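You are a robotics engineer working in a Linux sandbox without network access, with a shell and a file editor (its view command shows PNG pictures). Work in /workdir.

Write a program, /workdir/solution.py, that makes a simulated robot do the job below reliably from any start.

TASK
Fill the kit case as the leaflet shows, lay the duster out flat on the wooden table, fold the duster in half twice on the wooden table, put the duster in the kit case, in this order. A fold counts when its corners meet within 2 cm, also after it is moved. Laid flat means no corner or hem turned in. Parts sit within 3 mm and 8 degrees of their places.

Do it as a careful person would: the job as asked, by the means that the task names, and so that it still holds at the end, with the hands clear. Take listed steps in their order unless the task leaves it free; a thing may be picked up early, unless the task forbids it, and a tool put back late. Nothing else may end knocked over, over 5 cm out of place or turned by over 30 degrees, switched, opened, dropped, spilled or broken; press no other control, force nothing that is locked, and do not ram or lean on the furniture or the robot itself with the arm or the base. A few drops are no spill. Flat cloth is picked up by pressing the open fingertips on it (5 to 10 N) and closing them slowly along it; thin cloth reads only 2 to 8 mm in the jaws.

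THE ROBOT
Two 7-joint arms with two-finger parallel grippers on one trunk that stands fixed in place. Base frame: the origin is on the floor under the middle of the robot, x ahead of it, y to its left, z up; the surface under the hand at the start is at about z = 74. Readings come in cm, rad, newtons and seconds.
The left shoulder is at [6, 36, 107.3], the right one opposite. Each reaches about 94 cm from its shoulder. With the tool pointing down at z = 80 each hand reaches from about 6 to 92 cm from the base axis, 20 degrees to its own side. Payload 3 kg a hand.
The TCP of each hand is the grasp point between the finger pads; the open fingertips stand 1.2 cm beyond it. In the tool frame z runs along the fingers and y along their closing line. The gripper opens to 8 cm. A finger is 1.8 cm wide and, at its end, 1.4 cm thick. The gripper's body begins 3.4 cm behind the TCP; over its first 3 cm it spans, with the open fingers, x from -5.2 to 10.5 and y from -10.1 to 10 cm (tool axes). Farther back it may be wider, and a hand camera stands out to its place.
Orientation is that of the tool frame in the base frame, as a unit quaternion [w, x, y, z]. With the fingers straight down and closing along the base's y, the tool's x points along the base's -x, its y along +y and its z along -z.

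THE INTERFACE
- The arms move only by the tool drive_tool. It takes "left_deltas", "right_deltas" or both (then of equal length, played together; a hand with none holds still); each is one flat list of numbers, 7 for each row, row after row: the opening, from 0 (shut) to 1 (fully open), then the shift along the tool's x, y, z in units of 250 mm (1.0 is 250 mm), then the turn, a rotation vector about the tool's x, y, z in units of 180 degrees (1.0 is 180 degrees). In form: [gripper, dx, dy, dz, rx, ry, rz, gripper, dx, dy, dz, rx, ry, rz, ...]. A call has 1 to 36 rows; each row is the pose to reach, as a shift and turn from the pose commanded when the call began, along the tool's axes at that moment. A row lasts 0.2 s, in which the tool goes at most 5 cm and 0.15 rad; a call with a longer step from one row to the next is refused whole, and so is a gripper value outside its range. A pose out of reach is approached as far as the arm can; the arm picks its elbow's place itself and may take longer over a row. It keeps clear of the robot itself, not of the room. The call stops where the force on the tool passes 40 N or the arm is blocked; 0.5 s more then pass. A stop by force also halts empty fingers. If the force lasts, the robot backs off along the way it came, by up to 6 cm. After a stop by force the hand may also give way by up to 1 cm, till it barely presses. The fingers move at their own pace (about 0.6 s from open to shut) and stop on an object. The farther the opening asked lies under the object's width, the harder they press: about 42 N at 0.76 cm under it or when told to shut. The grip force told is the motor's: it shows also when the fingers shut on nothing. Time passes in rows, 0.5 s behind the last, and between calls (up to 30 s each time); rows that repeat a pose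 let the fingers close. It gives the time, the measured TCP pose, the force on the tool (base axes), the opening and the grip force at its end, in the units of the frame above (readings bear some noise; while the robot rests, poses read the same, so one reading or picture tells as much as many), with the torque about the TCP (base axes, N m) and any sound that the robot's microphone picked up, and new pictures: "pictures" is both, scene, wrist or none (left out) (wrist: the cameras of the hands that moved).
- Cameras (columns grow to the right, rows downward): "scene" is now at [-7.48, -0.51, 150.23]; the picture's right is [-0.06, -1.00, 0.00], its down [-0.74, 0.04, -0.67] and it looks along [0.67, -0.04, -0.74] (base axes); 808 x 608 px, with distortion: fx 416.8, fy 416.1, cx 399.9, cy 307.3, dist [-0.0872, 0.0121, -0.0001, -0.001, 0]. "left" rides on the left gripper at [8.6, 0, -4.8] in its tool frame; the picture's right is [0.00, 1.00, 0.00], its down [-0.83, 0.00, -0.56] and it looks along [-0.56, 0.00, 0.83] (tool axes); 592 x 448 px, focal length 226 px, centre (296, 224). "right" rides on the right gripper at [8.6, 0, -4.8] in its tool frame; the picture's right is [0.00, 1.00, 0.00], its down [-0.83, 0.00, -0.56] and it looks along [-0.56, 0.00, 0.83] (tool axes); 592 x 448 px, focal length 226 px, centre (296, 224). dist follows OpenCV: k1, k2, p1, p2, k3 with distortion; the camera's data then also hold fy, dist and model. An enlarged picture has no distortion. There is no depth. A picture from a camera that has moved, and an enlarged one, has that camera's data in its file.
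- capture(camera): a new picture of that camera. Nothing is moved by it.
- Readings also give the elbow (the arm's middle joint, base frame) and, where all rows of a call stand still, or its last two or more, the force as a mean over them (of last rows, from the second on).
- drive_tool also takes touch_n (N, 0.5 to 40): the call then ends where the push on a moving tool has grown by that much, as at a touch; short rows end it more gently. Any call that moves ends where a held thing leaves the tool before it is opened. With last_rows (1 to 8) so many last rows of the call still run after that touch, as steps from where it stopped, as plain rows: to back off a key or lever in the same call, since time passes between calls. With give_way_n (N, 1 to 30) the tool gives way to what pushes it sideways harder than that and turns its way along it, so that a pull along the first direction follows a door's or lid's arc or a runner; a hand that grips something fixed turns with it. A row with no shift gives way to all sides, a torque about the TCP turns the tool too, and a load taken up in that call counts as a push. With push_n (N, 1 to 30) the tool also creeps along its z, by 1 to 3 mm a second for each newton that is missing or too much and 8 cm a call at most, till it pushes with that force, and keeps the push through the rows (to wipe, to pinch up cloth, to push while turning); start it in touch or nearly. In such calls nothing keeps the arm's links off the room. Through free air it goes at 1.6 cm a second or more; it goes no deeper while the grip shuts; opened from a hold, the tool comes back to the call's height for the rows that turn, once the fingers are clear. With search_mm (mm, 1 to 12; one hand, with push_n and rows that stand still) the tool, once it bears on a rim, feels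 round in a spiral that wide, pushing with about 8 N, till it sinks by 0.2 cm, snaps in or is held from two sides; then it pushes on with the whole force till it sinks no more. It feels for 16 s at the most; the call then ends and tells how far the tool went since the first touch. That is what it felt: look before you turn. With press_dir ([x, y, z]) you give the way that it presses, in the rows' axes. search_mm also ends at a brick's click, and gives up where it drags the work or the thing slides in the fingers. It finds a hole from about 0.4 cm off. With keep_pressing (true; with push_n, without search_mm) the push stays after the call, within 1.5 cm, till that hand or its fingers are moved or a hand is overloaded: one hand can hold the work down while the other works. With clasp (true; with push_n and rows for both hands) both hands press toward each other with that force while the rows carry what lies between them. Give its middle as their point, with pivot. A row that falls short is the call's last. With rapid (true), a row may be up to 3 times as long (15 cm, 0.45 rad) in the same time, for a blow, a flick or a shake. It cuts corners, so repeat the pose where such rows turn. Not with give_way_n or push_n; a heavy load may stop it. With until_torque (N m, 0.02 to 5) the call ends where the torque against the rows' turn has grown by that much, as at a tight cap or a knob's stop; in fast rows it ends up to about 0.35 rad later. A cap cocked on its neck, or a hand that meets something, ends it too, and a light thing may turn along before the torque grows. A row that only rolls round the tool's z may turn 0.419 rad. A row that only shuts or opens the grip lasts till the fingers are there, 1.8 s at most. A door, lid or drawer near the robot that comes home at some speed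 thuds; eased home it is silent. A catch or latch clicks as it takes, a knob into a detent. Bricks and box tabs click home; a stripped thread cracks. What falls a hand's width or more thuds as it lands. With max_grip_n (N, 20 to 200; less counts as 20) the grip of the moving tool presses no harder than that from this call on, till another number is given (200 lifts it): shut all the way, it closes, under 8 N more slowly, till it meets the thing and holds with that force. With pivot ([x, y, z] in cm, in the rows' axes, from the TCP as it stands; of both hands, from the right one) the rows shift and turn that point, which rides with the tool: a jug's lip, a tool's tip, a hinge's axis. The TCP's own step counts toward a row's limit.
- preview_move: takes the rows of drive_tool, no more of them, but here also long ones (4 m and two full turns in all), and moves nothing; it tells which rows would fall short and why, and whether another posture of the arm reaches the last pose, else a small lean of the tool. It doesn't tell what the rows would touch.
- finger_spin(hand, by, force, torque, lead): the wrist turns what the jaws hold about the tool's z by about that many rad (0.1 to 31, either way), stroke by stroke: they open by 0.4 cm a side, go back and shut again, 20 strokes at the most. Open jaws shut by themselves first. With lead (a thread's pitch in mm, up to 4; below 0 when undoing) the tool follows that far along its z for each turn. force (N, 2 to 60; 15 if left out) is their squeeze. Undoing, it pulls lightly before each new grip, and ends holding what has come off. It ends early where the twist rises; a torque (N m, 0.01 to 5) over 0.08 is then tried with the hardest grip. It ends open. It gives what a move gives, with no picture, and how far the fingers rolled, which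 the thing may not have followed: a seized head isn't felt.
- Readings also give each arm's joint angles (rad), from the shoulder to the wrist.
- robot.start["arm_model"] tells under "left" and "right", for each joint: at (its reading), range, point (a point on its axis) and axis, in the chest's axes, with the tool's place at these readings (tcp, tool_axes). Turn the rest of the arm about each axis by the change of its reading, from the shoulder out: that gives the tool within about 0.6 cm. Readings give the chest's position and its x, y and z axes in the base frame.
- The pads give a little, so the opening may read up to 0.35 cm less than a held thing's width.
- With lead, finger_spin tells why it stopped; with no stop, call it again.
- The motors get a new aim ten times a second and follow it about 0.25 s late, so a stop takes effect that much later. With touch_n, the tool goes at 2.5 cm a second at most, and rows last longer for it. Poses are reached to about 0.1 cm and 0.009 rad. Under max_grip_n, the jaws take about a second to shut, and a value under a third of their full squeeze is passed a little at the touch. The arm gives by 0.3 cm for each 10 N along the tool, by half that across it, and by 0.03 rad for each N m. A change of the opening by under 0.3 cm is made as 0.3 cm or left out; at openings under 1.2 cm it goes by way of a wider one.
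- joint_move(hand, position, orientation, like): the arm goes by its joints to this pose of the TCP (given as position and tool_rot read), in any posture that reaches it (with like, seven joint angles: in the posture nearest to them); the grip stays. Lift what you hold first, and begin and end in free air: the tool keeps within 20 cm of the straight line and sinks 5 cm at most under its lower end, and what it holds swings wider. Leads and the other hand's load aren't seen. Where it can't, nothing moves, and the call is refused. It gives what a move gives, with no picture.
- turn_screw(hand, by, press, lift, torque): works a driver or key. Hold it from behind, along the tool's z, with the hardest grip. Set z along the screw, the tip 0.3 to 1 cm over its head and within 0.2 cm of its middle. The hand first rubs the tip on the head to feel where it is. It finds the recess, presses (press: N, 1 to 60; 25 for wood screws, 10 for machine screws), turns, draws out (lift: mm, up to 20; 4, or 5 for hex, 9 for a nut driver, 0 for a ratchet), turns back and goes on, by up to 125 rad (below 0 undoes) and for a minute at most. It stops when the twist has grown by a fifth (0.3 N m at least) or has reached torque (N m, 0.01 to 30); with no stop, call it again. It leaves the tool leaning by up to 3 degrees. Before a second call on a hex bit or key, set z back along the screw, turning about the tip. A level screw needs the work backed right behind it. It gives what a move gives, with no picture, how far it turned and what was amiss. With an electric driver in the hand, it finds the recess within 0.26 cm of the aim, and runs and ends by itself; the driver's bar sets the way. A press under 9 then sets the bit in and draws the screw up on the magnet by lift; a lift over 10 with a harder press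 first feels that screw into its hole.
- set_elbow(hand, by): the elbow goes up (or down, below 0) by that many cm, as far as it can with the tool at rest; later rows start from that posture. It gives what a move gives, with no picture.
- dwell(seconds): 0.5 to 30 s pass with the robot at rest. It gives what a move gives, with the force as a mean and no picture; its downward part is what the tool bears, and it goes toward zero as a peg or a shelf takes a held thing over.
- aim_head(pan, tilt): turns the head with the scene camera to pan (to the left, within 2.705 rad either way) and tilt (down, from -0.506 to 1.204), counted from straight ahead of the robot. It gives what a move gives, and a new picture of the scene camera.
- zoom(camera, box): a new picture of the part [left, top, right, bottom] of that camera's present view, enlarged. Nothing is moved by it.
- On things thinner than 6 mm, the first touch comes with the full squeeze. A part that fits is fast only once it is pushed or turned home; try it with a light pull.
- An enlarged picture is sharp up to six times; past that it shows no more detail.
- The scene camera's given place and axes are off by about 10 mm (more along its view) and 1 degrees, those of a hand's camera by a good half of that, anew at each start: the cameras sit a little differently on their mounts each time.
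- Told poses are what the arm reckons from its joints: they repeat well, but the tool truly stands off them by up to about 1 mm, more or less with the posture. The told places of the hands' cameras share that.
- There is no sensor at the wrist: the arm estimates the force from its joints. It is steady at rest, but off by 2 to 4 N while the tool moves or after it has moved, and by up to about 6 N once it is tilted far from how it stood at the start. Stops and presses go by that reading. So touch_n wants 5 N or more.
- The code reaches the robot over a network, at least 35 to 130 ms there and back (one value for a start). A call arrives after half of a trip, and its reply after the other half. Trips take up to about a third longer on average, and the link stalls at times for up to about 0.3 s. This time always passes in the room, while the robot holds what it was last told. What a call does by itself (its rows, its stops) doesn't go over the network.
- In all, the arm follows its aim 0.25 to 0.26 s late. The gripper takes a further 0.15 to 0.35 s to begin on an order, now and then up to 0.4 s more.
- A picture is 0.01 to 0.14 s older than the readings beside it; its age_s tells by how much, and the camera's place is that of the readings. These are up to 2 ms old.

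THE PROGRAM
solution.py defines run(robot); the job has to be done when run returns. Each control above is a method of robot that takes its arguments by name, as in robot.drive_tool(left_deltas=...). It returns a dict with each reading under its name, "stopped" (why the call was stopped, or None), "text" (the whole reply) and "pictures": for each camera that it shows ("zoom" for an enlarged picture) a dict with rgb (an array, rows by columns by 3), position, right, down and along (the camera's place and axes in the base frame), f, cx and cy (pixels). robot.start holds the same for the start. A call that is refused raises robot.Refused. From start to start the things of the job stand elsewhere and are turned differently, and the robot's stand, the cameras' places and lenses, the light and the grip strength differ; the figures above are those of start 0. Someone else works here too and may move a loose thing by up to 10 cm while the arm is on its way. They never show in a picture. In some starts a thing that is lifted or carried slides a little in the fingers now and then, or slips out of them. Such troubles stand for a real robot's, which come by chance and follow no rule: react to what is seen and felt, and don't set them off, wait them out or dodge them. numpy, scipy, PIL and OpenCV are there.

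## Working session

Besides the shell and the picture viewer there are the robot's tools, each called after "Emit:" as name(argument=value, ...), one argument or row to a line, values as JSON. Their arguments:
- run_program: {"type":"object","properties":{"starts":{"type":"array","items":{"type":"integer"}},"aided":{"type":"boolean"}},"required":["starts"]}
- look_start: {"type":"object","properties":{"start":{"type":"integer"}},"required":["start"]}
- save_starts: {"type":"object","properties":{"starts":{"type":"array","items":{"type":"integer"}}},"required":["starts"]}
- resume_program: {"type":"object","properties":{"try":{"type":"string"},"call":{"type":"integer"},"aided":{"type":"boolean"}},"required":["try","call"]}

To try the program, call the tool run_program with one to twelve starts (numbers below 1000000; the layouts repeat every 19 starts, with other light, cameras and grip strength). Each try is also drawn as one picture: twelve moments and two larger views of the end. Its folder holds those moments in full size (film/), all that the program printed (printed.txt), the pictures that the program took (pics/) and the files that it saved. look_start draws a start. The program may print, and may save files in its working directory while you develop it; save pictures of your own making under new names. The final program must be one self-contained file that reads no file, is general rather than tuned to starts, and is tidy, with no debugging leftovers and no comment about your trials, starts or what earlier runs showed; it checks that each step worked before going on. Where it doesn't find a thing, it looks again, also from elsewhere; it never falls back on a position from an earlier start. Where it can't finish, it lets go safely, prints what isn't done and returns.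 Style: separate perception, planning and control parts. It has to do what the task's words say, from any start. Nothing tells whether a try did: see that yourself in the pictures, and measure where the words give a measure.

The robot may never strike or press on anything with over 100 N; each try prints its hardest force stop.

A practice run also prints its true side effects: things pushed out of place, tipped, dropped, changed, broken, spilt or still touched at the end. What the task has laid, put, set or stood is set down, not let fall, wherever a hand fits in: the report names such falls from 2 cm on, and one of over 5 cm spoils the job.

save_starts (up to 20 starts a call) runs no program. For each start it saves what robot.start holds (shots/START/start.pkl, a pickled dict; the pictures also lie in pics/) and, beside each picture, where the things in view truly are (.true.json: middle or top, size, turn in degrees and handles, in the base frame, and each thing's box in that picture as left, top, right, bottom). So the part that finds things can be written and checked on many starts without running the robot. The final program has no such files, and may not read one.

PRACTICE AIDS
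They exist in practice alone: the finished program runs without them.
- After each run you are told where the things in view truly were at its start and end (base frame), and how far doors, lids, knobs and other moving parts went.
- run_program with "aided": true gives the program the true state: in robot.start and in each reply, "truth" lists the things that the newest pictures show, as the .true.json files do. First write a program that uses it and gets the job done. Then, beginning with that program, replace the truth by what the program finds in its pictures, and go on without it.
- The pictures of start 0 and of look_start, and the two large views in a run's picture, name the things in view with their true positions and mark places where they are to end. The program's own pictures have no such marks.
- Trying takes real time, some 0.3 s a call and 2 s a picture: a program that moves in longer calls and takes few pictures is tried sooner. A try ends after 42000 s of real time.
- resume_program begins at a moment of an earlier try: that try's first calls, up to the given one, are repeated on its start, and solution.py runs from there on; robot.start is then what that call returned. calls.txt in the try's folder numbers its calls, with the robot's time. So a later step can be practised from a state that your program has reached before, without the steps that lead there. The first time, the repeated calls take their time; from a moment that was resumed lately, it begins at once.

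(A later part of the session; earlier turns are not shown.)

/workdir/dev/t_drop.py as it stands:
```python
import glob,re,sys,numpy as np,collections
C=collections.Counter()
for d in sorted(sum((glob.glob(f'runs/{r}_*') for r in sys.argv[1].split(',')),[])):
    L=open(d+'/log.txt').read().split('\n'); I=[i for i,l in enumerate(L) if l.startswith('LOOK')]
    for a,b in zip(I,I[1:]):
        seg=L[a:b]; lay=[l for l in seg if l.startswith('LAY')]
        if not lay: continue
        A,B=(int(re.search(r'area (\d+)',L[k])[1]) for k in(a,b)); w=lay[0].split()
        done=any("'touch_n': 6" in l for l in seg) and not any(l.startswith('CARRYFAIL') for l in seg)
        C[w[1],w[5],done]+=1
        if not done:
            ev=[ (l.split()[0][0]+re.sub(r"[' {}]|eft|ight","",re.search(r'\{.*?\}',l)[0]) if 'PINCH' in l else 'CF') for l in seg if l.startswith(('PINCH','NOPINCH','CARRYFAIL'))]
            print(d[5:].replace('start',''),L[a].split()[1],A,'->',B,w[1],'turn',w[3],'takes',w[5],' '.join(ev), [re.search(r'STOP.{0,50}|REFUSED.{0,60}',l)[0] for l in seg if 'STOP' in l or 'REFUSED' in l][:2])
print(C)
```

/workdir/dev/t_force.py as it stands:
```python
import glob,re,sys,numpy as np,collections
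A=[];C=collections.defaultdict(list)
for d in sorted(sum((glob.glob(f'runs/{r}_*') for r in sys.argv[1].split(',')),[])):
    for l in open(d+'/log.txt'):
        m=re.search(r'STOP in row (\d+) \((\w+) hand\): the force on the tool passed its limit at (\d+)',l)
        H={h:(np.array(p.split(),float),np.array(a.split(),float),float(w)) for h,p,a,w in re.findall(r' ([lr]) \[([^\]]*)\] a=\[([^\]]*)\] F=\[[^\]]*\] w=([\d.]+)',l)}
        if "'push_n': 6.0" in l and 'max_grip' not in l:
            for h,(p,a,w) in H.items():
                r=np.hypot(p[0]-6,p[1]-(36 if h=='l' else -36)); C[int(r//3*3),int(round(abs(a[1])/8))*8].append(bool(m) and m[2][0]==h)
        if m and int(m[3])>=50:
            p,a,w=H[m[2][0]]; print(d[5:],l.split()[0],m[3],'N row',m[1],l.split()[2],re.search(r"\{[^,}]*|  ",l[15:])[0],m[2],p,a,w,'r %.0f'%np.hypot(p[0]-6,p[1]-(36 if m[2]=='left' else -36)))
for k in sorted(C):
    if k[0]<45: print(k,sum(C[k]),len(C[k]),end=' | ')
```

Emit:
run_program(
  starts=[304,305,306,308,309,311,312,313,316,317,319,321],
  aided=true,
)

```text
start 304: the program ran to its end; ended at 1572 s after 916 calls; force stops 0; side effects: none; picture: runs/087_start304/film.png
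truly, at the start (base frame, cm): contact fluid bottle middle [50.6, -56.9, 78.3], turned -3.0 degrees; swab tube middle [69.2, -50.6, 78.3], turned 2.0 degrees; polish tin middle [42.2, -56.0, 76.8], turned 97.0 degrees; dust brush middle [64.5, -53.1, 77.8], turned -86.0 degrees; cleaning cartridge middle [83.7, -44.5, 77.3], turned -151.0 degrees; duster middle [63.3, 26.4, 76.1], its own corners [[58.1, 19.7, 74.2], [51.3, 28.1, 74.8], [67.1, 22.5, 79.4], [64.8, 20.5, 74.1]], 21% lying open; wooden table top [70.0, -6.5, 74.0], turned 90.0 degrees; kit case top [50.7, -34.0, 74.4], turned 90.0 degrees; kit case middle [55.0, -34.0, 76.0], turned -90.0 degrees; leaflet middle [87.5, -15.6, 87.3], turned -93.0 degrees
truly, at the end (base frame, cm): contact fluid bottle middle [65.8, -26.3, 79.7], turned 147.0 degrees; swab tube middle [65.8, -30.5, 79.7], turned 1.0 degrees; polish tin middle [65.6, -34.9, 78.2], turned -114.0 degrees; dust brush middle [65.6, -39.0, 79.2], turned 63.0 degrees; cleaning cartridge middle [65.6, -43.0, 78.8], turned 179.0 degrees; duster middle [56.5, 5.0, 74.2], its own corners [[38.9, 21.1, 74.3], [42.4, -10.0, 75.3], [73.6, -11.4, 74.6], [72.4, 21.6, 74.8]], 97% lying open; wooden table top [70.0, -6.5, 74.0], turned 90.0 degrees; kit case top [50.2, -34.2, 74.4], turned 89.0 degrees; kit case middle [54.5, -34.2, 76.0], turned -91.0 degrees
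Not done: folding the duster and putting it in the case (time).

start 305: the program ran to its end; ended at 1569 s after 930 calls; force stops 0; side effects: none; picture: runs/087_start305/film.png
truly, at the start (base frame, cm): contact fluid bottle middle [61.5, -61.2, 78.3], turned -57.0 degrees; swab tube middle [52.5, -67.8, 78.3], turned -130.0 degrees; polish tin middle [45.0, -66.7, 76.8], turned 165.0 degrees; dust brush middle [52.0, -62.2, 77.8], turned -112.0 degrees; cleaning cartridge middle [63.4, -66.7, 77.3], turned -12.0 degrees; duster middle [62.5, 19.4, 76.2], its own corners [[62.4, 13.8, 74.1], [51.6, 16.0, 74.1], [65.2, 17.0, 79.5], [71.6, 14.5, 74.1]], 21% lying open; wooden table top [70.0, -16.5, 74.0], turned 90.0 degrees; kit case top [50.7, -44.0, 74.4], turned 90.0 degrees
truly, at the end (base frame, cm): contact fluid bottle middle [66.1, -35.9, 79.7], turned -29.0 degrees; swab tube middle [66.2, -40.0, 79.7], turned 49.0 degrees; polish tin middle [66.2, -44.4, 78.2], turned -15.0 degrees; dust brush middle [66.2, -48.6, 79.2], turned 38.0 degrees; cleaning cartridge middle [66.3, -52.6, 78.7], turned 180.0 degrees; duster middle [55.3, 5.1, 74.3], its own corners [[39.1, -12.1, 74.1], [39.2, 20.6, 74.1], [71.8, 21.3, 74.1], [69.6, -9.5, 74.1]], 92% lying open; wooden table top [70.0, -16.5, 74.0], turned 90.0 degrees; kit case top [50.7, -44.2, 74.4], turned 90.0 degrees; leaflet middle [85.7, -35.5, 87.3], turned -83.0 degrees; grey supply plug middle [66.0, 48.9, 74.6], turned -180.0 degrees; grey supply plug middle [56.0, 50.9, 74.6], turned -180.0 degrees; kit case middle [55.0, -44.1, 76.0], turned -90.0 degrees; power unit middle [90.5, 55.0, 77.3], turned -90.0 degrees
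Not done: folding the duster and putting it in the case (time).

start 306: the program ran to its end; ended at 1586 s after 933 calls; force stops 6, the hardest at 63 N; side effects: none; picture: runs/087_start306/film.png
truly, at the start (base frame, cm): contact fluid bottle middle [45.0, -57.0, 78.3], turned -132.0 degrees; swab tube middle [70.4, -60.9, 78.3], turned -67.0 degrees; polish tin middle [76.8, -51.9, 76.8], turned -117.0 degrees; dust brush middle [58.1, -61.4, 77.8], turned -55.0 degrees; cleaning cartridge middle [45.8, -64.0, 77.3], turned -150.0 degrees; duster middle [53.9, 13.9, 76.3], its own corners [[52.9, 7.3, 74.1], [42.3, 11.8, 74.1], [56.3, 11.0, 80.0], [65.8, 10.7, 74.1]], 21% lying open; wooden table top [65.0, -11.5, 74.0], turned 90.0 degrees; kit case top [45.7, -39.0, 74.4], turned 90.0 degrees; leaflet middle [78.6, -15.1, 87.3], turned -84.0 degrees; kit case middle [50.0, -39.0, 76.0], turned -90.0 degrees
truly, at the end (base frame, cm): contact fluid bottle middle [61.1, -30.7, 79.7], turned -103.0 degrees; swab tube middle [61.1, -34.8, 79.7], turned 112.0 degrees; polish tin middle [61.1, -39.2, 78.2], turned -57.0 degrees; dust brush middle [61.0, -43.5, 79.2], turned 125.0 degrees; cleaning cartridge middle [61.1, -47.3, 78.9], turned -1.0 degrees; duster middle [57.0, 6.3, 74.4], its own corners [[60.3, -17.3, 74.1], [43.0, 8.8, 74.1], [62.8, 29.6, 74.3], [46.8, 6.8, 74.6]], 57% lying open; wooden table top [65.0, -11.5, 74.0], turned 90.0 degrees; kit case top [45.6, -38.9, 74.4], turned 90.0 degrees; leaflet middle [78.6, -15.1, 87.3], turned -84.0 degrees; kit case middle [49.9, -38.9, 76.0], turned -90.0 degrees; grey supply plug middle [61.0, 53.9, 74.6], turned -180.0 degrees; grey supply plug middle [51.0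, 55.9, 74.6], turned -180.0 degrees; white phono plug middle [56.0, 65.0, 74.6], turned -180.0 degrees; power unit middle [85.5, 60.0, 77.3], turned -90.0 degrees
Not done: folding the duster and putting it in the case (time).

start 308: the program ran to its end; ended at 1563 s after 922 calls; force stops 4, the hardest at 67 N; side effects: none; picture: runs/087_start308/film.png
truly, at the start (base frame, cm): contact fluid bottle middle [46.1, -61.3, 78.3], turned -86.0 degrees; swab tube middle [65.8, -58.1, 78.3], turned 113.0 degrees; polish tin middle [38.8, -61.4, 76.8], turned 128.0 degrees; dust brush middle [46.2, -54.9, 77.8], turned -90.0 degrees; cleaning cartridge middle [74.5, -60.2, 77.3], turned 81.0 degrees; duster middle [58.6, 15.0, 75.9], its own corners [[55.3, 8.7, 74.1], [46.8, 16.4, 74.7], [61.1, 11.7, 78.4], [67.6, 7.0, 74.5]], 22% lying open; wooden table top [65.0, -11.5, 74.0], turned 90.0 degrees; kit case top [45.7, -39.0, 74.4], turned 90.0 degrees; kit case middle [50.0, -39.0, 76.0], turned -90.0 degrees; leaflet middle [77.6, -9.7, 87.3], turned -90.0 degrees
truly, at the end (base frame, cm): contact fluid bottle middle [61.3, -30.8, 79.7], turned -25.0 degrees; swab tube middle [61.4, -35.0, 79.7], turned -96.0 degrees; polish tin middle [61.4, -39.4, 78.2], turned 126.0 degrees; dust brush middle [61.3, -43.5, 79.2], turned -60.0 degrees; cleaning cartridge middle [61.4, -47.4, 78.7], turned 0.0 degrees; duster middle [49.3, 1.2, 74.2], its own corners [[66.0, -15.7, 74.1], [65.0, 15.4, 75.1], [33.0, 18.1, 74.5], [34.0, -13.7, 75.3]], 98% lying open; wooden table top [65.0, -11.5, 74.0], turned 90.0 degrees; kit case top [45.8, -39.1, 74.4], turned 90.0 degrees; kit case middle [50.1, -39.0, 76.0], turned -90.0 degrees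; leaflet middle [77.6, -9.7, 87.3], turned -90.0 degrees
Not done: folding the duster and putting it in the case (time).

start 309: the program ran to its end; ended at 1566 s after 883 calls; force stops 1, the hardest at 40 N; side effects: none; picture: runs/087_start309/film.png
truly, at the start (base frame, cm): contact fluid bottle middle [42.9, -75.0, 78.3], turned 29.0 degrees; swab tube middle [37.5, -67.2, 78.3], turned -101.0 degrees; polish tin middle [79.7, -67.6, 76.8], turned -94.0 degrees; dust brush middle [48.9, -69.4, 77.8], turned -101.0 degrees; cleaning cartridge middle [69.4, -71.5, 77.3], turned -70.0 degrees; duster middle [59.5, 15.6, 76.4], its own corners [[56.2, 10.4, 74.1], [48.2, 18.0, 74.1], [62.5, 12.9, 80.1], [63.0, 8.5, 74.1]], 20% lying open; wooden table top [65.0, -21.5, 74.0], turned 90.0 degrees; kit case top [45.7, -49.0, 74.4], turned 90.0 degrees; kit case middle [50.0, -49.0, 76.0], turned -90.0 degrees
truly, at the end (base frame, cm): contact fluid bottle middle [61.3, -41.0, 79.7], turned 149.0 degrees; swab tube middle [61.3, -45.1, 79.7], turned 50.0 degrees; polish tin middle [61.3, -49.5, 78.2], turned 56.0 degrees; dust brush middle [61.3, -53.7, 79.2], turned 79.0 degrees; cleaning cartridge middle [61.4, -57.6, 78.7], turned -180.0 degrees; duster middle [50.7, 5.2, 74.3], its own corners [[67.5, -8.0, 74.1], [38.0, -7.9, 74.1], [34.6, 22.2, 74.1], [67.3, 18.7, 74.1]], 91% lying open; wooden table top [65.0, -21.5, 74.0], turned 90.0 degrees; kit case top [45.8, -49.2, 74.4], turned 90.0 degrees; grey supply plug middle [61.0, 43.9, 74.6], turned -180.0 degrees; leaflet middle [82.2, -36.5, 87.3], turned -73.0 degrees; grey supply plug middle [51.0, 45.9, 74.6], turned -180.0 degrees; power unit middle [85.5,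 50.0, 77.3], turned -90.0 degrees; white phono plug middle [56.0, 55.0, 74.6], turned -180.0 degrees; yellow phono plug middle [66.0, 58.0, 74.6], turned -180.0 degrees
Not done: folding the duster and putting it in the case (time).

start 311: the program ran to its end; ended at 886 s after 472 calls; force stops 0; side effects: none; picture: runs/087_start311/film.png
truly, at the start (base frame, cm): contact fluid bottle middle [87.7, -38.9, 78.3], turned 146.0 degrees; swab tube middle [84.2, -49.2, 78.3], turned 1.0 degrees; polish tin middle [84.4, -56.4, 76.8], turned 124.0 degrees; dust brush middle [65.5, -50.1, 77.8], turned -85.0 degrees; cleaning cartridge middle [68.4, -58.9, 77.3], turned -150.0 degrees; duster middle [76.7, 29.7, 76.1], its own corners [[73.7, 25.4, 74.1], [65.5, 32.1, 74.1], [76.0, 27.1, 79.3], [83.0, 18.0, 74.1]], 24% lying open; wooden table top [80.0, -6.5, 74.0], turned 90.0 degrees; kit case top [60.7, -34.0, 74.4], turned 90.0 degrees
truly, at the end (base frame, cm): contact fluid bottle middle [76.3, -25.7, 79.7], turned 145.0 degrees; swab tube middle [76.1, -29.9, 79.7], turned 120.0 degrees; polish tin middle [97.0, -45.1, 75.9], turned 175.0 degrees; dust brush middle [65.5, -50.1, 77.8], turned -85.0 degrees; cleaning cartridge middle [68.4, -58.9, 77.3], turned -150.0 degrees; duster middle [76.7, 29.7, 76.1], its own corners [[73.7, 25.4, 74.1], [65.5, 32.1, 74.1], [76.0, 27.1, 79.3], [83.0, 18.0, 74.1]], 24% lying open; wooden table top [80.0, -6.5, 74.0], turned 90.0 degrees; kit case top [60.7, -33.9, 74.4], turned 90.0 degrees; kit case middle [65.0, -33.9, 76.0], turned -90.0 degrees
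Not done: filling the kit case, folding the duster and putting it in the case (the tin is not in its socket).

start 312: the program ran to its end; ended at 1583 s after 907 calls; force stops 1, the hardest at 47 N; side effects: none; picture: runs/087_start312/film.png
truly, at the start (base frame, cm): contact fluid bottle middle [61.4, -52.0, 78.3], turned 59.0 degrees; swab tube middle [69.1, -49.1, 78.3], turned -98.0 degrees; polish tin middle [75.4, -35.1, 76.8], turned -173.0 degrees; dust brush middle [47.6, -47.9, 77.8], turned -123.0 degrees; cleaning cartridge middle [37.8, -46.7, 77.3], turned -95.0 degrees; duster middle [61.7, 25.6, 76.2], its own corners [[57.2, 21.5, 74.1], [50.8, 31.9, 74.1], [62.4, 22.9, 78.6], [67.3, 16.1, 74.1]], 23% lying open; wooden table top [65.0, -1.5, 74.0], turned 90.0 degrees; kit case top [45.7, -29.0, 74.4], turned 90.0 degrees; kit case middle [50.0, -29.0, 76.0], turned -90.0 degrees
truly, at the end (base frame, cm): contact fluid bottle middle [61.2, -20.8, 79.7], turned 58.0 degrees; swab tube middle [61.2, -24.9, 79.7], turned 52.0 degrees; polish tin middle [61.3, -29.2, 78.2], turned -136.0 degrees; dust brush middle [61.2, -33.4, 79.2], turned 27.0 degrees; cleaning cartridge middle [61.3, -37.3, 78.7], turned -180.0 degrees; duster middle [52.4, 4.4, 74.2], its own corners [[38.8, -14.9, 74.4], [35.6, 16.5, 75.2], [66.7, 23.2, 74.2], [69.9, -9.4, 74.1]], 98% lying open; wooden table top [65.0, -1.5, 74.0], turned 90.0 degrees; kit case top [45.7, -29.0, 74.4], turned 90.0 degrees; kit case middle [50.0, -29.0, 76.0], turned -90.0 degrees
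Not done: folding the duster and putting it in the case (time).

start 313: the program ran to its end; ended at 1560 s after 862 calls; force stops 0; side effects: none; picture: runs/087_start313/film.png
truly, at the start (base frame, cm): contact fluid bottle middle [84.0, -58.7, 78.3], turned 156.0 degrees; swab tube middle [80.0, -47.0, 78.3], turned -41.0 degrees; polish tin middle [80.8, -40.2, 76.8], turned -7.0 degrees; dust brush middle [71.0, -48.4, 77.8], turned -66.0 degrees; cleaning cartridge middle [54.0, -55.4, 77.3], turned 122.0 degrees; duster middle [62.0, 27.8, 76.2], its own corners [[60.0, 21.7, 74.1], [50.9, 27.5, 74.5], [62.5, 25.3, 80.5], [67.3, 19.5, 74.1]], 22% lying open; wooden table top [75.0, -6.5, 74.0], turned 90.0 degrees; kit case top [55.7, -34.0, 74.4], turned 90.0 degrees; kit case middle [60.0, -34.0, 76.0], turned -90.0 degrees; leaflet middle [96.8, -19.4, 87.3], turned -94.0 degrees
truly, at the end (base frame, cm): contact fluid bottle middle [71.2, -25.8, 79.7], turned -142.0 degrees; swab tube middle [71.2, -30.0, 79.7], turned 20.0 degrees; polish tin middle [71.3, -34.4, 78.2], turned 23.0 degrees; dust brush middle [71.3, -38.6, 79.2], turned -66.0 degrees; cleaning cartridge middle [71.3, -42.5, 78.7], turned -180.0 degrees; duster middle [52.4, -2.5, 74.9], its own corners [[38.2, 13.3, 74.5], [64.6, -3.2, 75.7], [42.4, -12.1, 74.1], [64.5, 0.6, 75.8]], 33% lying open; wooden table top [75.0, -6.5, 74.0], turned 90.0 degrees; kit case top [55.8, -34.1, 74.4], turned 90.0 degrees; kit case middle [60.1, -34.0, 76.0], turned -90.0 degrees; grey supply plug middle [61.0, 60.9, 74.6], turned -180.0 degrees; grey supply plug middle [71.0, 58.9, 74.6], turned -180.0 degrees
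Not done: folding the duster and putting it in the case (time).

start 316: the program ran to its end; ended at 1576 s after 867 calls; force stops 3, the hardest at 51 N; side effects: none; picture: runs/087_start316/film.png
truly, at the start (base frame, cm): contact fluid bottle middle [55.8, -57.5, 78.3], turned -1.0 degrees; swab tube middle [45.2, -54.2, 78.3], turned 139.0 degrees; polish tin middle [76.1, -45.5, 76.8], turned -103.0 degrees; dust brush middle [50.9, -59.1, 77.8], turned -118.0 degrees; cleaning cartridge middle [63.1, -54.4, 77.3], turned 39.0 degrees; duster middle [54.5, 15.4, 76.2], its own corners [[50.3, 10.3, 74.1], [43.9, 20.7, 74.1], [56.3, 12.1, 78.9], [61.0, 3.2, 74.1]], 23% lying open; wooden table top [65.0, -11.5, 74.0], turned 90.0 degrees; kit case top [45.7, -39.0, 74.4], turned 90.0 degrees; kit case middle [50.0, -39.0, 76.0], turned -90.0 degrees
truly, at the end (base frame, cm): contact fluid bottle middle [61.4, -30.8, 79.7], turned 28.0 degrees; swab tube middle [61.4, -35.0, 79.7], turned 168.0 degrees; polish tin middle [61.5, -39.4, 78.2], turned -69.0 degrees; dust brush middle [61.5, -43.6, 79.2], turned 66.0 degrees; cleaning cartridge middle [61.4, -47.5, 78.7], turned -1.0 degrees; duster middle [47.2, -1.2, 74.5], its own corners [[62.6, -9.1, 76.3], [62.7, 13.4, 75.4], [30.5, 13.7, 75.1], [32.9, -6.7, 75.2]], 76% lying open; wooden table top [65.0, -11.5, 74.0], turned 90.0 degrees; kit case top [45.9, -39.1, 74.4], turned 90.0 degrees; leaflet middle [79.1, -12.0, 87.3], turned -87.0 degrees; kit case middle [50.2, -39.1, 76.0], turned -90.0 degrees
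Not done: folding the duster and putting it in the case (time).

start 317: the program ran to its end; ended at 1591 s after 945 calls; force stops 1, the hardest at 54 N; side effects: none; picture: runs/087_start317/film.png
truly, at the start (base frame, cm): contact fluid bottle middle [56.4, -69.9, 78.3], turned -35.0 degrees; swab tube middle [41.7, -74.0, 78.3], turned 39.0 degrees; polish tin middle [66.4, -69.8, 76.8], turned 5.0 degrees; dust brush middle [45.2, -65.8, 77.8], turned -61.0 degrees; cleaning cartridge middle [70.7, -58.3, 77.3], turned -166.0 degrees; duster middle [56.8, 15.5, 76.3], its own corners [[53.4, 10.6, 74.1], [46.2, 12.2, 74.1], [60.5, 14.7, 79.9], [65.8, 11.9, 74.1]], 20% lying open; wooden table top [65.0, -21.5, 74.0], turned 90.0 degrees; kit case top [45.7, -49.0, 74.4], turned 90.0 degrees; kit case middle [50.0, -49.0, 76.0], turned -90.0 degrees
truly, at the end (base frame, cm): contact fluid bottle middle [61.3, -40.7, 79.7], turned 85.0 degrees; swab tube middle [61.2, -44.9, 79.7], turned -141.0 degrees; polish tin middle [61.3, -49.3, 78.2], turned 154.0 degrees; dust brush middle [61.2, -53.5, 79.2], turned -30.0 degrees; cleaning cartridge middle [61.3, -57.4, 78.7], turned 180.0 degrees; duster middle [42.1, 19.1, 74.9], its own corners [[38.2, 3.2, 74.1], [49.0, 32.2, 77.8], [48.5, 27.8, 75.8], [37.5, 4.8, 74.9]], 29% lying open; wooden table top [65.0, -21.5, 74.0], turned 90.0 degrees; kit case top [45.7, -48.9, 74.4], turned 90.0 degrees; grey supply plug middle [51.0, 45.9, 74.6], turned -180.0 degrees; grey supply plug middle [61.0, 43.9, 74.6], turned -180.0 degrees; white phono plug middle [56.0, 55.0, 74.6], turned -180.0 degrees; red phono plug middle [46.0, 59.0, 74.6], turned -180.0 degrees; yellow phono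 plug middle [66.0, 58.0, 74.6], turned -180.0 degrees
Not done: folding the duster and putting it in the case (time).

start 319: the program ran to its end; ended at 1590 s after 938 calls; force stops 2, the hardest at 60 N; side effects: none; picture: runs/087_start319/film.png
truly, at the start (base frame, cm): contact fluid bottle middle [69.9, -41.8, 78.3], turned 125.0 degrees; swab tube middle [64.2, -39.6, 78.3], turned 54.0 degrees; polish tin middle [51.5, -57.0, 76.8], turned -15.0 degrees; dust brush middle [43.1, -51.0, 77.8], turned -65.0 degrees; cleaning cartridge middle [33.4, -51.1, 77.3], turned -24.0 degrees; duster middle [54.4, 27.2, 76.1], its own corners [[51.0, 23.1, 74.1], [42.4, 29.6, 74.1], [59.0, 24.9, 78.6], [62.6, 19.3, 74.1]], 23% lying open; wooden table top [60.0, -6.5, 74.0], turned 90.0 degrees; kit case top [40.7, -34.0, 74.4], turned 90.0 degrees; leaflet middle [75.6, -5.7, 87.3], turned -80.0 degrees; kit case middle [45.0, -34.0, 76.0], turned -90.0 degrees
truly, at the end (base frame, cm): contact fluid bottle middle [56.5, -26.1, 79.7], turned 94.0 degrees; swab tube middle [56.3, -30.2, 79.7], turned 83.0 degrees; polish tin middle [56.3, -34.6, 78.2], turned 164.0 degrees; dust brush middle [56.1, -38.9, 79.2], turned -42.0 degrees; cleaning cartridge middle [56.1, -42.6, 78.7], turned 178.0 degrees; duster middle [44.1, 5.2, 74.4], its own corners [[60.0, -10.6, 75.0], [28.6, -10.7, 74.1], [28.6, 22.5, 74.6], [57.2, 20.6, 74.1]], 87% lying open; wooden table top [60.0, -6.5, 74.0], turned 90.0 degrees; kit case top [40.8, -33.9, 74.4], turned 89.0 degrees; leaflet middle [75.6, -5.7, 87.3], turned -80.0 degrees; kit case middle [45.1, -34.0, 76.0], turned -91.0 degrees
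Not done: folding the duster and putting it in the case (time).

start 321: the program ran to its end; ended at 1577 s after 850 calls; force stops 4, the hardest at 55 N; side effects: none; picture: runs/087_start321/film.png
truly, at the start (base frame, cm): contact fluid bottle middle [73.6, -58.9, 78.3], turned -154.0 degrees; swab tube middle [33.0, -59.4, 78.3], turned 47.0 degrees; polish tin middle [33.5, -68.2, 76.8], turned 140.0 degrees; dust brush middle [49.1, -58.5, 77.8], turned -70.0 degrees; cleaning cartridge middle [65.1, -61.2, 77.3], turned -3.0 degrees; duster middle [48.2, 10.9, 76.3], its own corners [[45.2, 5.5, 74.1], [37.6, 14.9, 74.1], [50.2, 7.6, 79.2], [53.1, 1.0, 74.5]], 20% lying open; wooden table top [60.0, -16.5, 74.0], turned 90.0 degrees; kit case top [40.7, -44.0, 74.4], turned 90.0 degrees; kit case middle [45.0, -44.0, 76.0], turned -90.0 degrees; leaflet middle [78.8, -23.6, 87.3], turned -99.0 degrees
truly, at the end (base frame, cm): contact fluid bottle middle [56.3, -35.9, 79.7], turned -126.0 degrees; swab tube middle [56.2, -40.0, 79.7], turned 77.0 degrees; polish tin middle [56.1, -44.4, 78.2], turned -41.0 degrees; dust brush middle [56.1, -48.7, 79.2], turned -70.0 degrees; cleaning cartridge middle [56.1, -52.6, 78.7], turned -1.0 degrees; duster middle [44.3, 2.1, 75.6], its own corners [[36.3, 6.5, 74.1], [38.9, 0.6, 75.3], [39.0, 6.9, 74.5], [39.3, 3.2, 74.1]], 19% lying open; wooden table top [60.0, -16.5, 74.0], turned 90.0 degrees; kit case top [40.6, -44.0, 74.4], turned 90.0 degrees
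Not done: folding the duster and putting it in the case (time).
```

```bash
cd /workdir; python3 dev/seq.py 087 -v; python3 dev/t_force.py 087 | cut -c1-200; echo; python3 dev/t_drop.py 087 | tail -30 | cut -c1-200
```

```text
304: iiii TAKEFAIL i 222@324 D413 [15]t508 [37]a922 f910 [83*]a889 [-1]t1049 s1106/1.6 s1109/1.5 [94*]a1070/1.1 s1107/0.4 F553{3.5} g0.82 g4.05 553@766 D385 [6]t321 [-2]a739 [52]t924 [93*]CF a185 D249 D590 [-5]t837 [-13]a931 s1014 s1045 [99*]a512 [7]t933 [-86*]a988 s1062/4.3 [-92*]a1032 s1103/1.2 s1112/1.3 [-90*]a1019
305: ii TAKEFAIL iii 214@305 D329 [-20]CF t156 D357 [5]t276 D537 [1]t334 [-3]t774 [-11]a1000 s1045 s1096/0.7 [-83*]a971 s1054 s1095/0.5 F560{0.4} g0.25 g0.06 F560{0.4} sc0.25 G277{1.7} 277@928 D236 D450 [26]t280 D285 [2]t412 [-22]a1022 s1047 s1049 [-90*]a991 s1019 s1035 [-91*]a1001 [-72*]a968 s1076/1.0 s1089/1.8 [-96*]
306: iiiii 223@277 D369 [-34]t602 [6]a931 s958 s956 f873 [85*]a872 [95*~2]a1009 f1009 [-95*~2]a986 s1072/1.0 s1085/0.7 f1035 [-94*~2]a1016 s1079/0.6 s1094/0.5 F554{0.9} g0.0 g0.55 F555{1.1} sc0.26 G280{1.0} g0.66 G277{1.3} sc0.44 T279{1.3} g1.59 TRUE@1112 286@1124 D151 D172 D295 [-23]t369 [18]a923 f902 [-89*~4]a783 f781 [-97*~2]a376 D291 [-8]t425 [-4~2]
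308: ii TAKEFAIL iii 241@454 D458 [10]t375 [-30]a501 [106*~4]a783 f783 [94*~4]a671 [0]t876 [-8]a1051 s1102/0.4 F559{0.6} g0.0 g0.42 F554{1.3} sc0.24 G282{1.3} g1.27 G283{2.5} sc0.42 T275{1.4} g1.68 TRUE@1087 282@1100 D186 D170 D178 D338 D386 [-18]t513 [-12]a942 s1084/1.4 s1090/1.4 f1047 [91*]a981 s1085/1.2
309: iiiii 204@312 D477 [16]t341 [1]t475 [46]a771 [92*]a643 [-95*]a593 f535 [96*]a779 D352 [-20]t506 [56]a774 [109*]a819 [-18]NP t797 [0]a718 D342 [13]CF t174 D283 [3]CF t175 D245 [-11]t244 D300 [-11]t499 [50]a907 [-80*]a952 s964 [-106*]a1037 [-85*]
311: ii INSFAIL
312: INSFAIL ii INSFAIL iii 246@556 D463 [14]t385 [22~2]a734 [-108*~2]a918 s1063/1.0 s1093/0.4 F555{0.5} g0.0 g0.17 F555{0.4} sc0.26 G285{1.2} g1.0 G274{1.3} sc0.43 T271{1.1} g1.37 TRUE@1059 278@1072 D234 [8]t447 [-58~2]a370 f380 [-28]t785 f751 [-86*~2]a1047 [-82*~2]a1012 s1063/1.7 s1074/1.8 [75~2]a970 s1060/2.0
313: iiiii 226@312 D434 [18]t502 [29]a838 [-96*]a960 s1001 s994 [-92]a965 s1003 s1004 [-86]a963 s998 s998 [-87]a1084/2.2 f1065/2.2 [87*]a516 [-94*]a824 [-78]a967 s1026 s1031 [-94*]a1015 s1099/1.8 s1108/1.7 OVER [0]t1054 s1101/2.1 s1106/2.0 [1]a1055 [-86]a1045 f1028 [81*]a513 D492 [20]t327 D238 [2]
316: iiiii 235@272 D418 [-7]t467 [-2]t464 D450 [-26]t437 [1]t436 [33~4]a509 [-49]t489 [-3~4]a603 [-35]t596 f562 [-8~4]a616 [7]t968 s1018 s1042 [-2~4]a971 s1039 s1047 [-91*~4]a546 [84*]a1038 s1082/2.4 [87]a1026 s1099/0.6 F562{0.5} g0.0 g0.35 F557{0.4} sc0.26 G294{2.2} 293@1287 D244 D356 [-6]CF t164 D189 D332 [2]t524 [-46~4]
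317: iiiii 219@258 D482 [-25]t570 [-73*~2]a810 [89*]a1011 s1040 s1051 [94*]a988 s1069/1.3 s1076/1.4 [88*]a1067/0.9 s1107/0.2 F564{0.4} g0.0 g0.12 F558{0.3} sc0.24 G287{1.4} g1.57 G283{1.9} sc0.42 T272{1.6} g1.88 TRUE@980 279@992 D192 D532 [4]t758 [79*]a900 [-90*]a1043 s1097/0.3 F555{1.0} g0.0 g0.38 F557{1.1} sc0.24 G283{1.1} 284@1402 D177 D415 [-9]t436 [-2]t395
319: iiiii 241@292 D436 [26]t442 D403 [10]t363 [29]a978 s1050 s1079/0.9 f1049 [-93*~2]a1066/1.3 s1102/0.3 F558{1.4} g0.0 g0.44 F555{1.3} sc0.27 G285{1.8} g1.25 G287{2.0} sc0.41 T276{1.8} g1.64 TRUE@933 282@945 D284 [-2]t338 [-12~2]a473 [-1]t463 [-19~2]a586 f562 [114*~4]CF a389 D358 [35]t486 f442 [-7]a909 [-80*~2]a824 [-95*~2]a1032 s1093/0.7 s1098/0.8 [-89*~2]
321: iiiii 219@295 D411 [18]t611 [-3]a1015 s1044 s1049 [96*]a1054 s1082/0.6 s1090/0.5 F550{0.8} g0.0 g0.06 F552{0.8} sc0.26 G279{1.6} g1.22 G278{1.7} sc0.43 T293{3.1} FALSE@891 300@900 D249 [15]t210 D194 D265 [-14]t395 [34]a569 f530 [-112*]a298 D426 [-14]t546 [-30]a996 s1085/0.4 F557{1.3} 556@1412 D409 [-1]t350 [-1]t345 [-14]CF
087_start306 #262 60 N row 9 r12    right [ 33.69 -15.03  75.48] [0. 8. 0.] 0.0 r 35
087_start306 #369 58 N row 9 r16    right [ 33.59 -11.81  75.48] [0. 8. 0.] 0.0 r 37
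087_start306 #492 63 N row 8 r10    right [ 32.31 -14.25  75.55] [0. 8. 0.] 0.0 r 34
087_start306 #517 50 N row 6 r10    right [ 32.82 -14.22  75.6 ] [0. 8. 0.] 0.0 r 35
087_start306 #843 50 N row 9 r16    right [33.08 -8.95 75.48] [180.  -8.   0.] 0.0 r 38
087_start308 #397 64 N row 9 r16    left [33.83 14.43 75.57] [0. 8. 0.] 0.0 r 35
087_start308 #822 67 N row 7 r10    right [ 34.91 -16.89  75.59] [0. 8. 0.] 0.0 r 35
087_start308 #848 52 N row 11 r16    left [35.38 11.22 75.48] [0. 8. 0.] 0.0 r 38
087_start316 #626 51 N row 9 r14    right [ 36.65 -12.78  75.46] [0. 8. 0.] 0.0 r 38
087_start317 #289 54 N row 8 r12    right [ 37.66 -17.49  75.54] [0. 8. 0.] 0.0 r 37
087_start319 #378 60 N row 10 r10    left [28.43 21.22 75.57] [-60.   8.   0.] 0.0 r 27
087_start319 #900 52 N row 5 r10    right [ 29.82 -10.88  75.57] [-180.   -8.    0.] 0.0 r 35
087_start321 #273 50 N row 8 r12    right [ 35.04 -15.98  75.46] [0. 8. 0.] 0.0 r 35
087_start321 #322 55 N row 5 r11    right [ 30.87 -14.63  75.64] [0. 8. 0.] 0.0 r 33
(39, 8) 0 4 | (42, 8) 0 15 | 

087_304 17 924 -> 185 away turn 93 takes 2 Pr:0.27 Pl:0.61 CF ['STOP in row 10 (right hand): the force on the tool cha', 'STOP in row 3 (left hand): the force on the tool chang']
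087_304 24 1045 -> 512 away turn 99 takes 2 Pr:0.31 ['STOP in row 10 (right hand): the force on the tool cha']
087_305 2 329 -> 156 toward turn -20 takes 1 Pl:0.19,r:0.44 CF ['STOP in row 9 (left hand): the force on the tool chang', 'STOP in row 16 (left hand): the held thing left the to']
087_306 31 781 -> 376 away turn -97 takes 2 Pl:0.24 ['STOP in row 9 (left hand): the force on the tool chang']
087_309 13 819 -> 797 toward turn -18 takes 1 Pl:0.3,r:0.0 Nr:0.0 ['STOP in row 10 (left hand): the force on the tool chan']
087_309 16 342 -> 174 toward turn 13 takes 1 Pl:0.73,r:1.19 CF ['STOP in row 10 (right hand): the force on the tool cha', 'STOP in row 16 (left hand): the force on the tool chan']
087_309 18 283 -> 175 toward turn 3 takes 1 Pl:1.22,r:0.4 CF ['STOP in row 9 (left hand): the force on the tool chang', 'STOP in row 9 (left hand): the force on the tool chang']
087_309 20 245 -> 244 toward turn -11 takes 1 Pl:0.0,r:0.23 Pl:0.0 ['STOP in row 9 (left hand): the force on the tool passe']
087_313 15 1065 -> 516 away turn 87 takes 2 Pr:0.31 []
087_313 29 1028 -> 513 away turn 81 takes 2 Pr:0.58 []
087_316 8 509 -> 489 toward turn -49 takes 1 Pl:0.4,r:0.0 Pr:0.0 ['STOP in row 10 (right hand): the force on the tool cha', 'STOP in row 5 (right hand): the force on the tool pass']
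087_316 10 603 -> 596 toward turn -35 takes 1 Pl:1.02,r:0.0 Pr:0.06 ['STOP in row 9 (left hand): the force on the tool chang', 'STOP in row 9 (right hand): the force on the tool chan']
087_316 19 1047 -> 546 away turn -91 takes 2 Pl:0.32 ['STOP in row 7 (left hand): the force on the tool chang']
087_316 30 356 -> 164 toward turn -6 takes 1 Pl:0.34,r:1.1 CF ['STOP in row 9 (left hand): the force on the tool chang', 'STOP in row 6 (right hand): the held thing left the to']
087_319 23 562 -> 389 away turn 114 takes 2 Pr:0.32 Pl:0.2 CF ['STOP in row 8 (right hand): the force on the tool chan']
087_321 22 530 -> 298 away turn -112 takes 2 Pl:0.29 ['STOP in row 8 (left hand): the force on the tool chang']
087_321 31 350 -> 345 toward turn -1 takes 1 Pl:0.6,r:0.0 Pr:0.0 ['STOP in row 10 (right hand): the force on the tool cha']
Counter({('toward', '1', True): 47, ('away', '2', True): 40, ('away', '1', True): 36, ('toward', '1', False): 9, ('away', '2', False): 8})
```

```bash
cd /workdir; grep -v '^   ' runs/087_start311/log.txt | cut -c1-260 | head -70; ls runs/087_start311 | head -30
```

```text
CASE True [ 64.9  -33.83] -0.0 ([65.0, -34.0, 76.0], 0.0)
PARTS 1 views t 47.5 call 38 {'bottle': ([87.6, -38.7], 0, ([-0.05, 0.16, 0.0], 0, 0)), 'tube': ([84.2, -49.2], 0, ([-0.0, -0.01, 0.0], 0, 0)), 'tin': ([84.2, -56.2], 0, ([-0.18, 0.17, 0.0], 0, 0)), 'brush': ([65.4, -50.1], 0, ([-0.07, 0.01, 0.0], 0, 0)), 'car
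PLAN ('bottle', [87.6, -38.7, 80.2], [15.0, -15.0, 0.0], [15.0, -15.0, -0.0], np.True_)
CLOSE bottle 0.86 moved [-0.07 -0.04  0.  ] err ([-0.12, 0.12, 0.0], 0, 0)
TAKE True bottle 3.0 3.1
LIFTED bottle 3.0 ([-0.13, -0.0, 0.05], 0, 0)
HELD bottle 3.0 ([-0.15, 0.05, -0.01], 0, 0)
DOWN bottle [0.06 0.01 0.01] [1.2 0.2 0.4]
INSERT True bottle [ 76.1  -25.63] ([76.3, -25.7, 79.7], 145.0, 0)
CASE True [ 64.9  -33.77] 0.0 ([65.0, -33.9, 76.0], 0.0)
PARTS 1 views t 84.5 call 63 {'tube': ([84.2, -49.2], 0, ([-0.01, 0.04, 0.0], 0, 0)), 'tin': ([84.2, -56.2], 0, ([-0.16, 0.21, 0.0], 0, 0)), 'brush': ([65.4, -50.1], 0, ([-0.07, 0.03, 0.0], 0, 0)), 'cartridge': ([68.4, -58.8], 0, ([0.0, 0.1, 0.0], 0, 4.5))}
PLAN ('tube', [84.2, -49.2, 80.0], [330.0, -15.0, 0.0], [90.0, -15.0, 0.0], np.True_)
CLOSE tube 0.89 moved [-0.    0.01  0.  ] err ([-0.01, 0.04, 0.0], 0, 0)
TAKE True tube 2.4 2.4
LIFTED tube 2.4 ([0.01, 0.03, 0.02], 0, 0)
HELD tube 2.4 ([0.01, 0.04, 0.01], 1, 0)
DOWN tube [ 0.02 -0.08  0.01] [ 0.   1.2 -0.6]
INSERT True tube [ 76.15 -29.73] ([76.1, -29.9, 79.7], 120.0, 0)
CASE True [ 64.88 -33.81] 0.1 ([65.0, -33.9, 76.0], 0.0)
PARTS 1 views t 127.6 call 89 {'tin': ([84.2, -56.2], 0, ([-0.16, 0.16, 0.0], 0, 0)), 'brush': ([65.4, -50.1], 0, ([-0.09, -0.02, 0.0], 0, 0)), 'cartridge': ([68.3, -58.8], 0, ([-0.06, 0.08, 0.0], 0, 3.0))}
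PLAN ('tin', [84.2, -56.2, 79.0], [300.0, -15.0, 0.0], [60.0, -15.0, 0.0], np.True_)
CLOSE tin 0.83 moved [0.04 0.02 0.  ] err ([-0.12, 0.17, 0.0], 0, 0)
TAKE True tin 3.72 3.7
LIFTED tin 3.72 ([-0.09, 0.13, -0.04], 0, 0)
INSERT False tin [ 76.11 -34.1 ] ([97.0, -45.1, 75.9], 175.0, 90)
CASE True [ 64.87 -33.8 ] 0.1 ([65.0, -33.9, 76.0], 0.0)
PARTS 5 views t 170.8 call 117 {'tin': ([96.7, -47.7], 90, ([-0.15, 0.21, -0.05], 90, 0)), 'brush': ([65.4, -50.1], 0, ([-0.1, 0.01, 0.0], 0, 0)), 'cartridge': ([68.3, -58.8], 0, ([-0.06, 0.06, 0.0], 0, -1.9))}
PLAN None
CASE True [ 64.89 -33.8 ] 0.0 ([65.0, -33.9, 76.0], 0.0)
PARTS 5 views t 200.7 call 133 {'tin': ([96.7, -47.7], 90, ([-0.15, 0.18, -0.05], 90, 0)), 'brush': ([65.4, -50.1], 0, ([-0.08, 0.03, 0.0], 0, 0)), 'cartridge': ([68.3, -58.8], 0, ([-0.07, 0.05, 0.0], 0, -3.4))}
PLAN None
CASE True [ 64.88 -33.79] 0.0 ([65.0, -33.9, 76.0], 0.0)
PARTS 5 views t 231.7 call 149 {'tin': ([96.7, -47.7], 90, ([-0.09, 0.19, -0.05], 90, 0)), 'brush': ([65.5, -50.1], 0, ([-0.04, 0.01, 0.0], 0, 0)), 'cartridge': ([68.3, -58.7], 0, ([-0.09, 0.18, 0.0], 0, -0.1))}
PLAN None
CASE True [ 64.87 -33.79] 0.0 ([65.0, -33.9, 76.0], 0.0)
PARTS 5 views t 262.9 call 165 {'tin': ([96.7, -47.7], 90, ([-0.14, 0.19, -0.05], 90, 0)), 'brush': ([65.5, -50.1], 0, ([-0.04, 0.02, 0.0], 0, 0)), 'cartridge': ([68.3, -58.8], 0, ([-0.06, 0.11, 0.0], 0, -0.4))}
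PLAN None
CASE True [ 64.89 -33.77] 0.0 ([65.0, -33.9, 76.0], 0.0)
PARTS 5 views t 292.7 call 181 {'tin': ([96.7, -47.7], 90, ([-0.18, 0.16, -0.05], 90, 0)), 'brush': ([65.4, -50.1], 0, ([-0.12, 0.03, 0.0], 0, 0)), 'cartridge': ([68.3, -58.8], 0, ([-0.07, 0.11, 0.0], 0, -1.8))}
PLAN None
CASE True [ 64.88 -33.76] 0.0 ([65.0, -33.9, 76.0], 0.0)
PARTS 5 views t 321.7 call 197 {'tin': ([96.7, -47.7], 90, ([-0.14, 0.18, -0.05], 90, 0)), 'brush': ([65.4, -50.1], 0, ([-0.06, 0.04, 0.0], 0, 0)), 'cartridge': ([68.3, -58.8], 0, ([-0.08, 0.06, 0.0], 0, -2.5))}
PLAN None
CASE True [ 64.9  -33.79] 0.0 ([65.0, -33.9, 76.0], 0.0)
PARTS 5 views t 351.2 call 213 {'tin': ([96.7, -47.7], 90, ([-0.13, 0.22, -0.05], 90, 0)), 'brush': ([65.5, -50.1], 0, ([-0.02, 0.02, 0.0], 0, 0)), 'cartridge': ([68.4, -58.8], 0, ([-0.05, 0.08, 0.0], 0, -1.2))}
PLAN None
CASE True [ 64.88 -33.81] 0.0 ([65.0, -33.9, 76.0], 0.0)
PARTS 5 views t 380.6 call 229 {'tin': ([96.7, -47.7], 90, ([-0.12, 0.22, -0.05], 90, 0)), 'brush': ([65.4, -50.1], 0, ([-0.07, 0.03, 0.0], 0, 0)), 'cartridge': ([68.3, -58.8], 0, ([-0.09, 0.11, 0.0], 0, -4.4))}
PLAN None
CASE True [ 64.91 -33.77] 0.0 ([65.0, -33.9, 76.0], 0.0)
PARTS 5 views t 410.2 call 245 {'tin': ([96.8, -47.7], 90, ([-0.04, 0.17, -0.05], 90, 0)), 'brush': ([65.5, -50.0], 0, ([-0.0, 0.06, 0.0], 0, 0)), 'cartridge': ([68.3, -58.6], 0, ([-0.14, 0.27, 0.0], 0, -3.4))}
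PLAN None
CASE True [ 64.92 -33.76] 0.1 ([65.0, -33.9, 76.0], 0.0)
PARTS 5 views t 439.8 call 261 {'tin': ([96.8, -47.7], 90, ([-0.04, 0.21, -0.05], 90, 0)), 'brush': ([65.5, -50.1], 0, ([0.02, 0.02, 0.0], 0, 0)), 'cartridge': ([68.4, -58.7], 0, ([-0.02, 0.19, 0.0], 0, -0.0))}
PLAN None
CASE True [ 64.86 -33.77] -0.0 ([65.0, -33.9, 76.0], 0.0)
PARTS 5 views t 470.5 call 278 {'tin': ([96.7, -47.7], 90, ([-0.14, 0.2, -0.05], 90, 0)), 'brush': ([65.4, -50.1], 0, ([-0.09, 0.0, 0.0], 0, 0)), 'cartridge': ([68.3, -58.8], 0, ([-0.07, 0.12, 0.0], 0, -1.2))}
PLAN None
CASE True [ 64.88 -33.76] 0.0 ([65.0, -33.9, 76.0], 0.0)
PARTS 5 views t 498.8 call 294 {'tin': ([96.6, -47.7], 90, ([-0.17, 0.23, -0.05], 90, 0)), 'brush': ([65.4, -50.0], 0, ([-0.12, 0.07, 0.0], 0, 0)), 'cartridge': ([68.3, -58.7], 0, ([-0.09, 0.19, 0.0], 0, -0.3))}
PLAN None
CASE True [ 64.91 -33.79] 0.1 ([65.0, -33.9, 76.0], 0.0)
PARTS 5 views t 530.9 call 310 {'tin': ([96.7, -47.7], 90, ([-0.12, 0.2, -0.05], 90, 0)), 'brush': ([65.4, -50.1], 0, ([-0.07, 0.05, 0.0], 0, 0)), 'cartridge': ([68.3, -58.7], 0, ([-0.07, 0.17, 0.0], 0, -1.3))}
PLAN None
CASE True [ 64.9 -33.8] 0.0 ([65.0, -33.9, 76.0], 0.0)
PARTS 5 views t 559.8 call 326 {'tin': ([96.7, -47.7], 90, ([-0.1, 0.22, -0.05], 90, 0)), 'brush': ([65.5, -50.1], 0, ([-0.05, 0.03, 0.0], 0, 0)), 'cartridge': ([68.4, -58.8], 0, ([-0.01, 0.05, 0.0], 0, -0.3))}
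PLAN None
CASE True [ 64.89 -33.75] 0.0 ([65.0, -33.9, 76.0], 0.0)
PARTS 5 views t 588.3 call 342 {'tin': ([96.8, -47.7], 90, ([-0.05, 0.19, -0.05], 90, 0)), 'brush': ([65.5, -50.2], 0, ([-0.04, -0.09, 0.0], 0, 0)), 'cartridge': ([68.3, -58.8], 0, ([-0.06, 0.07, 0.0], 0, -1.0))}
PLAN None
calls.txt
film
film.png
log.txt
pics
printed.txt
shots.pkl
solution.py
```

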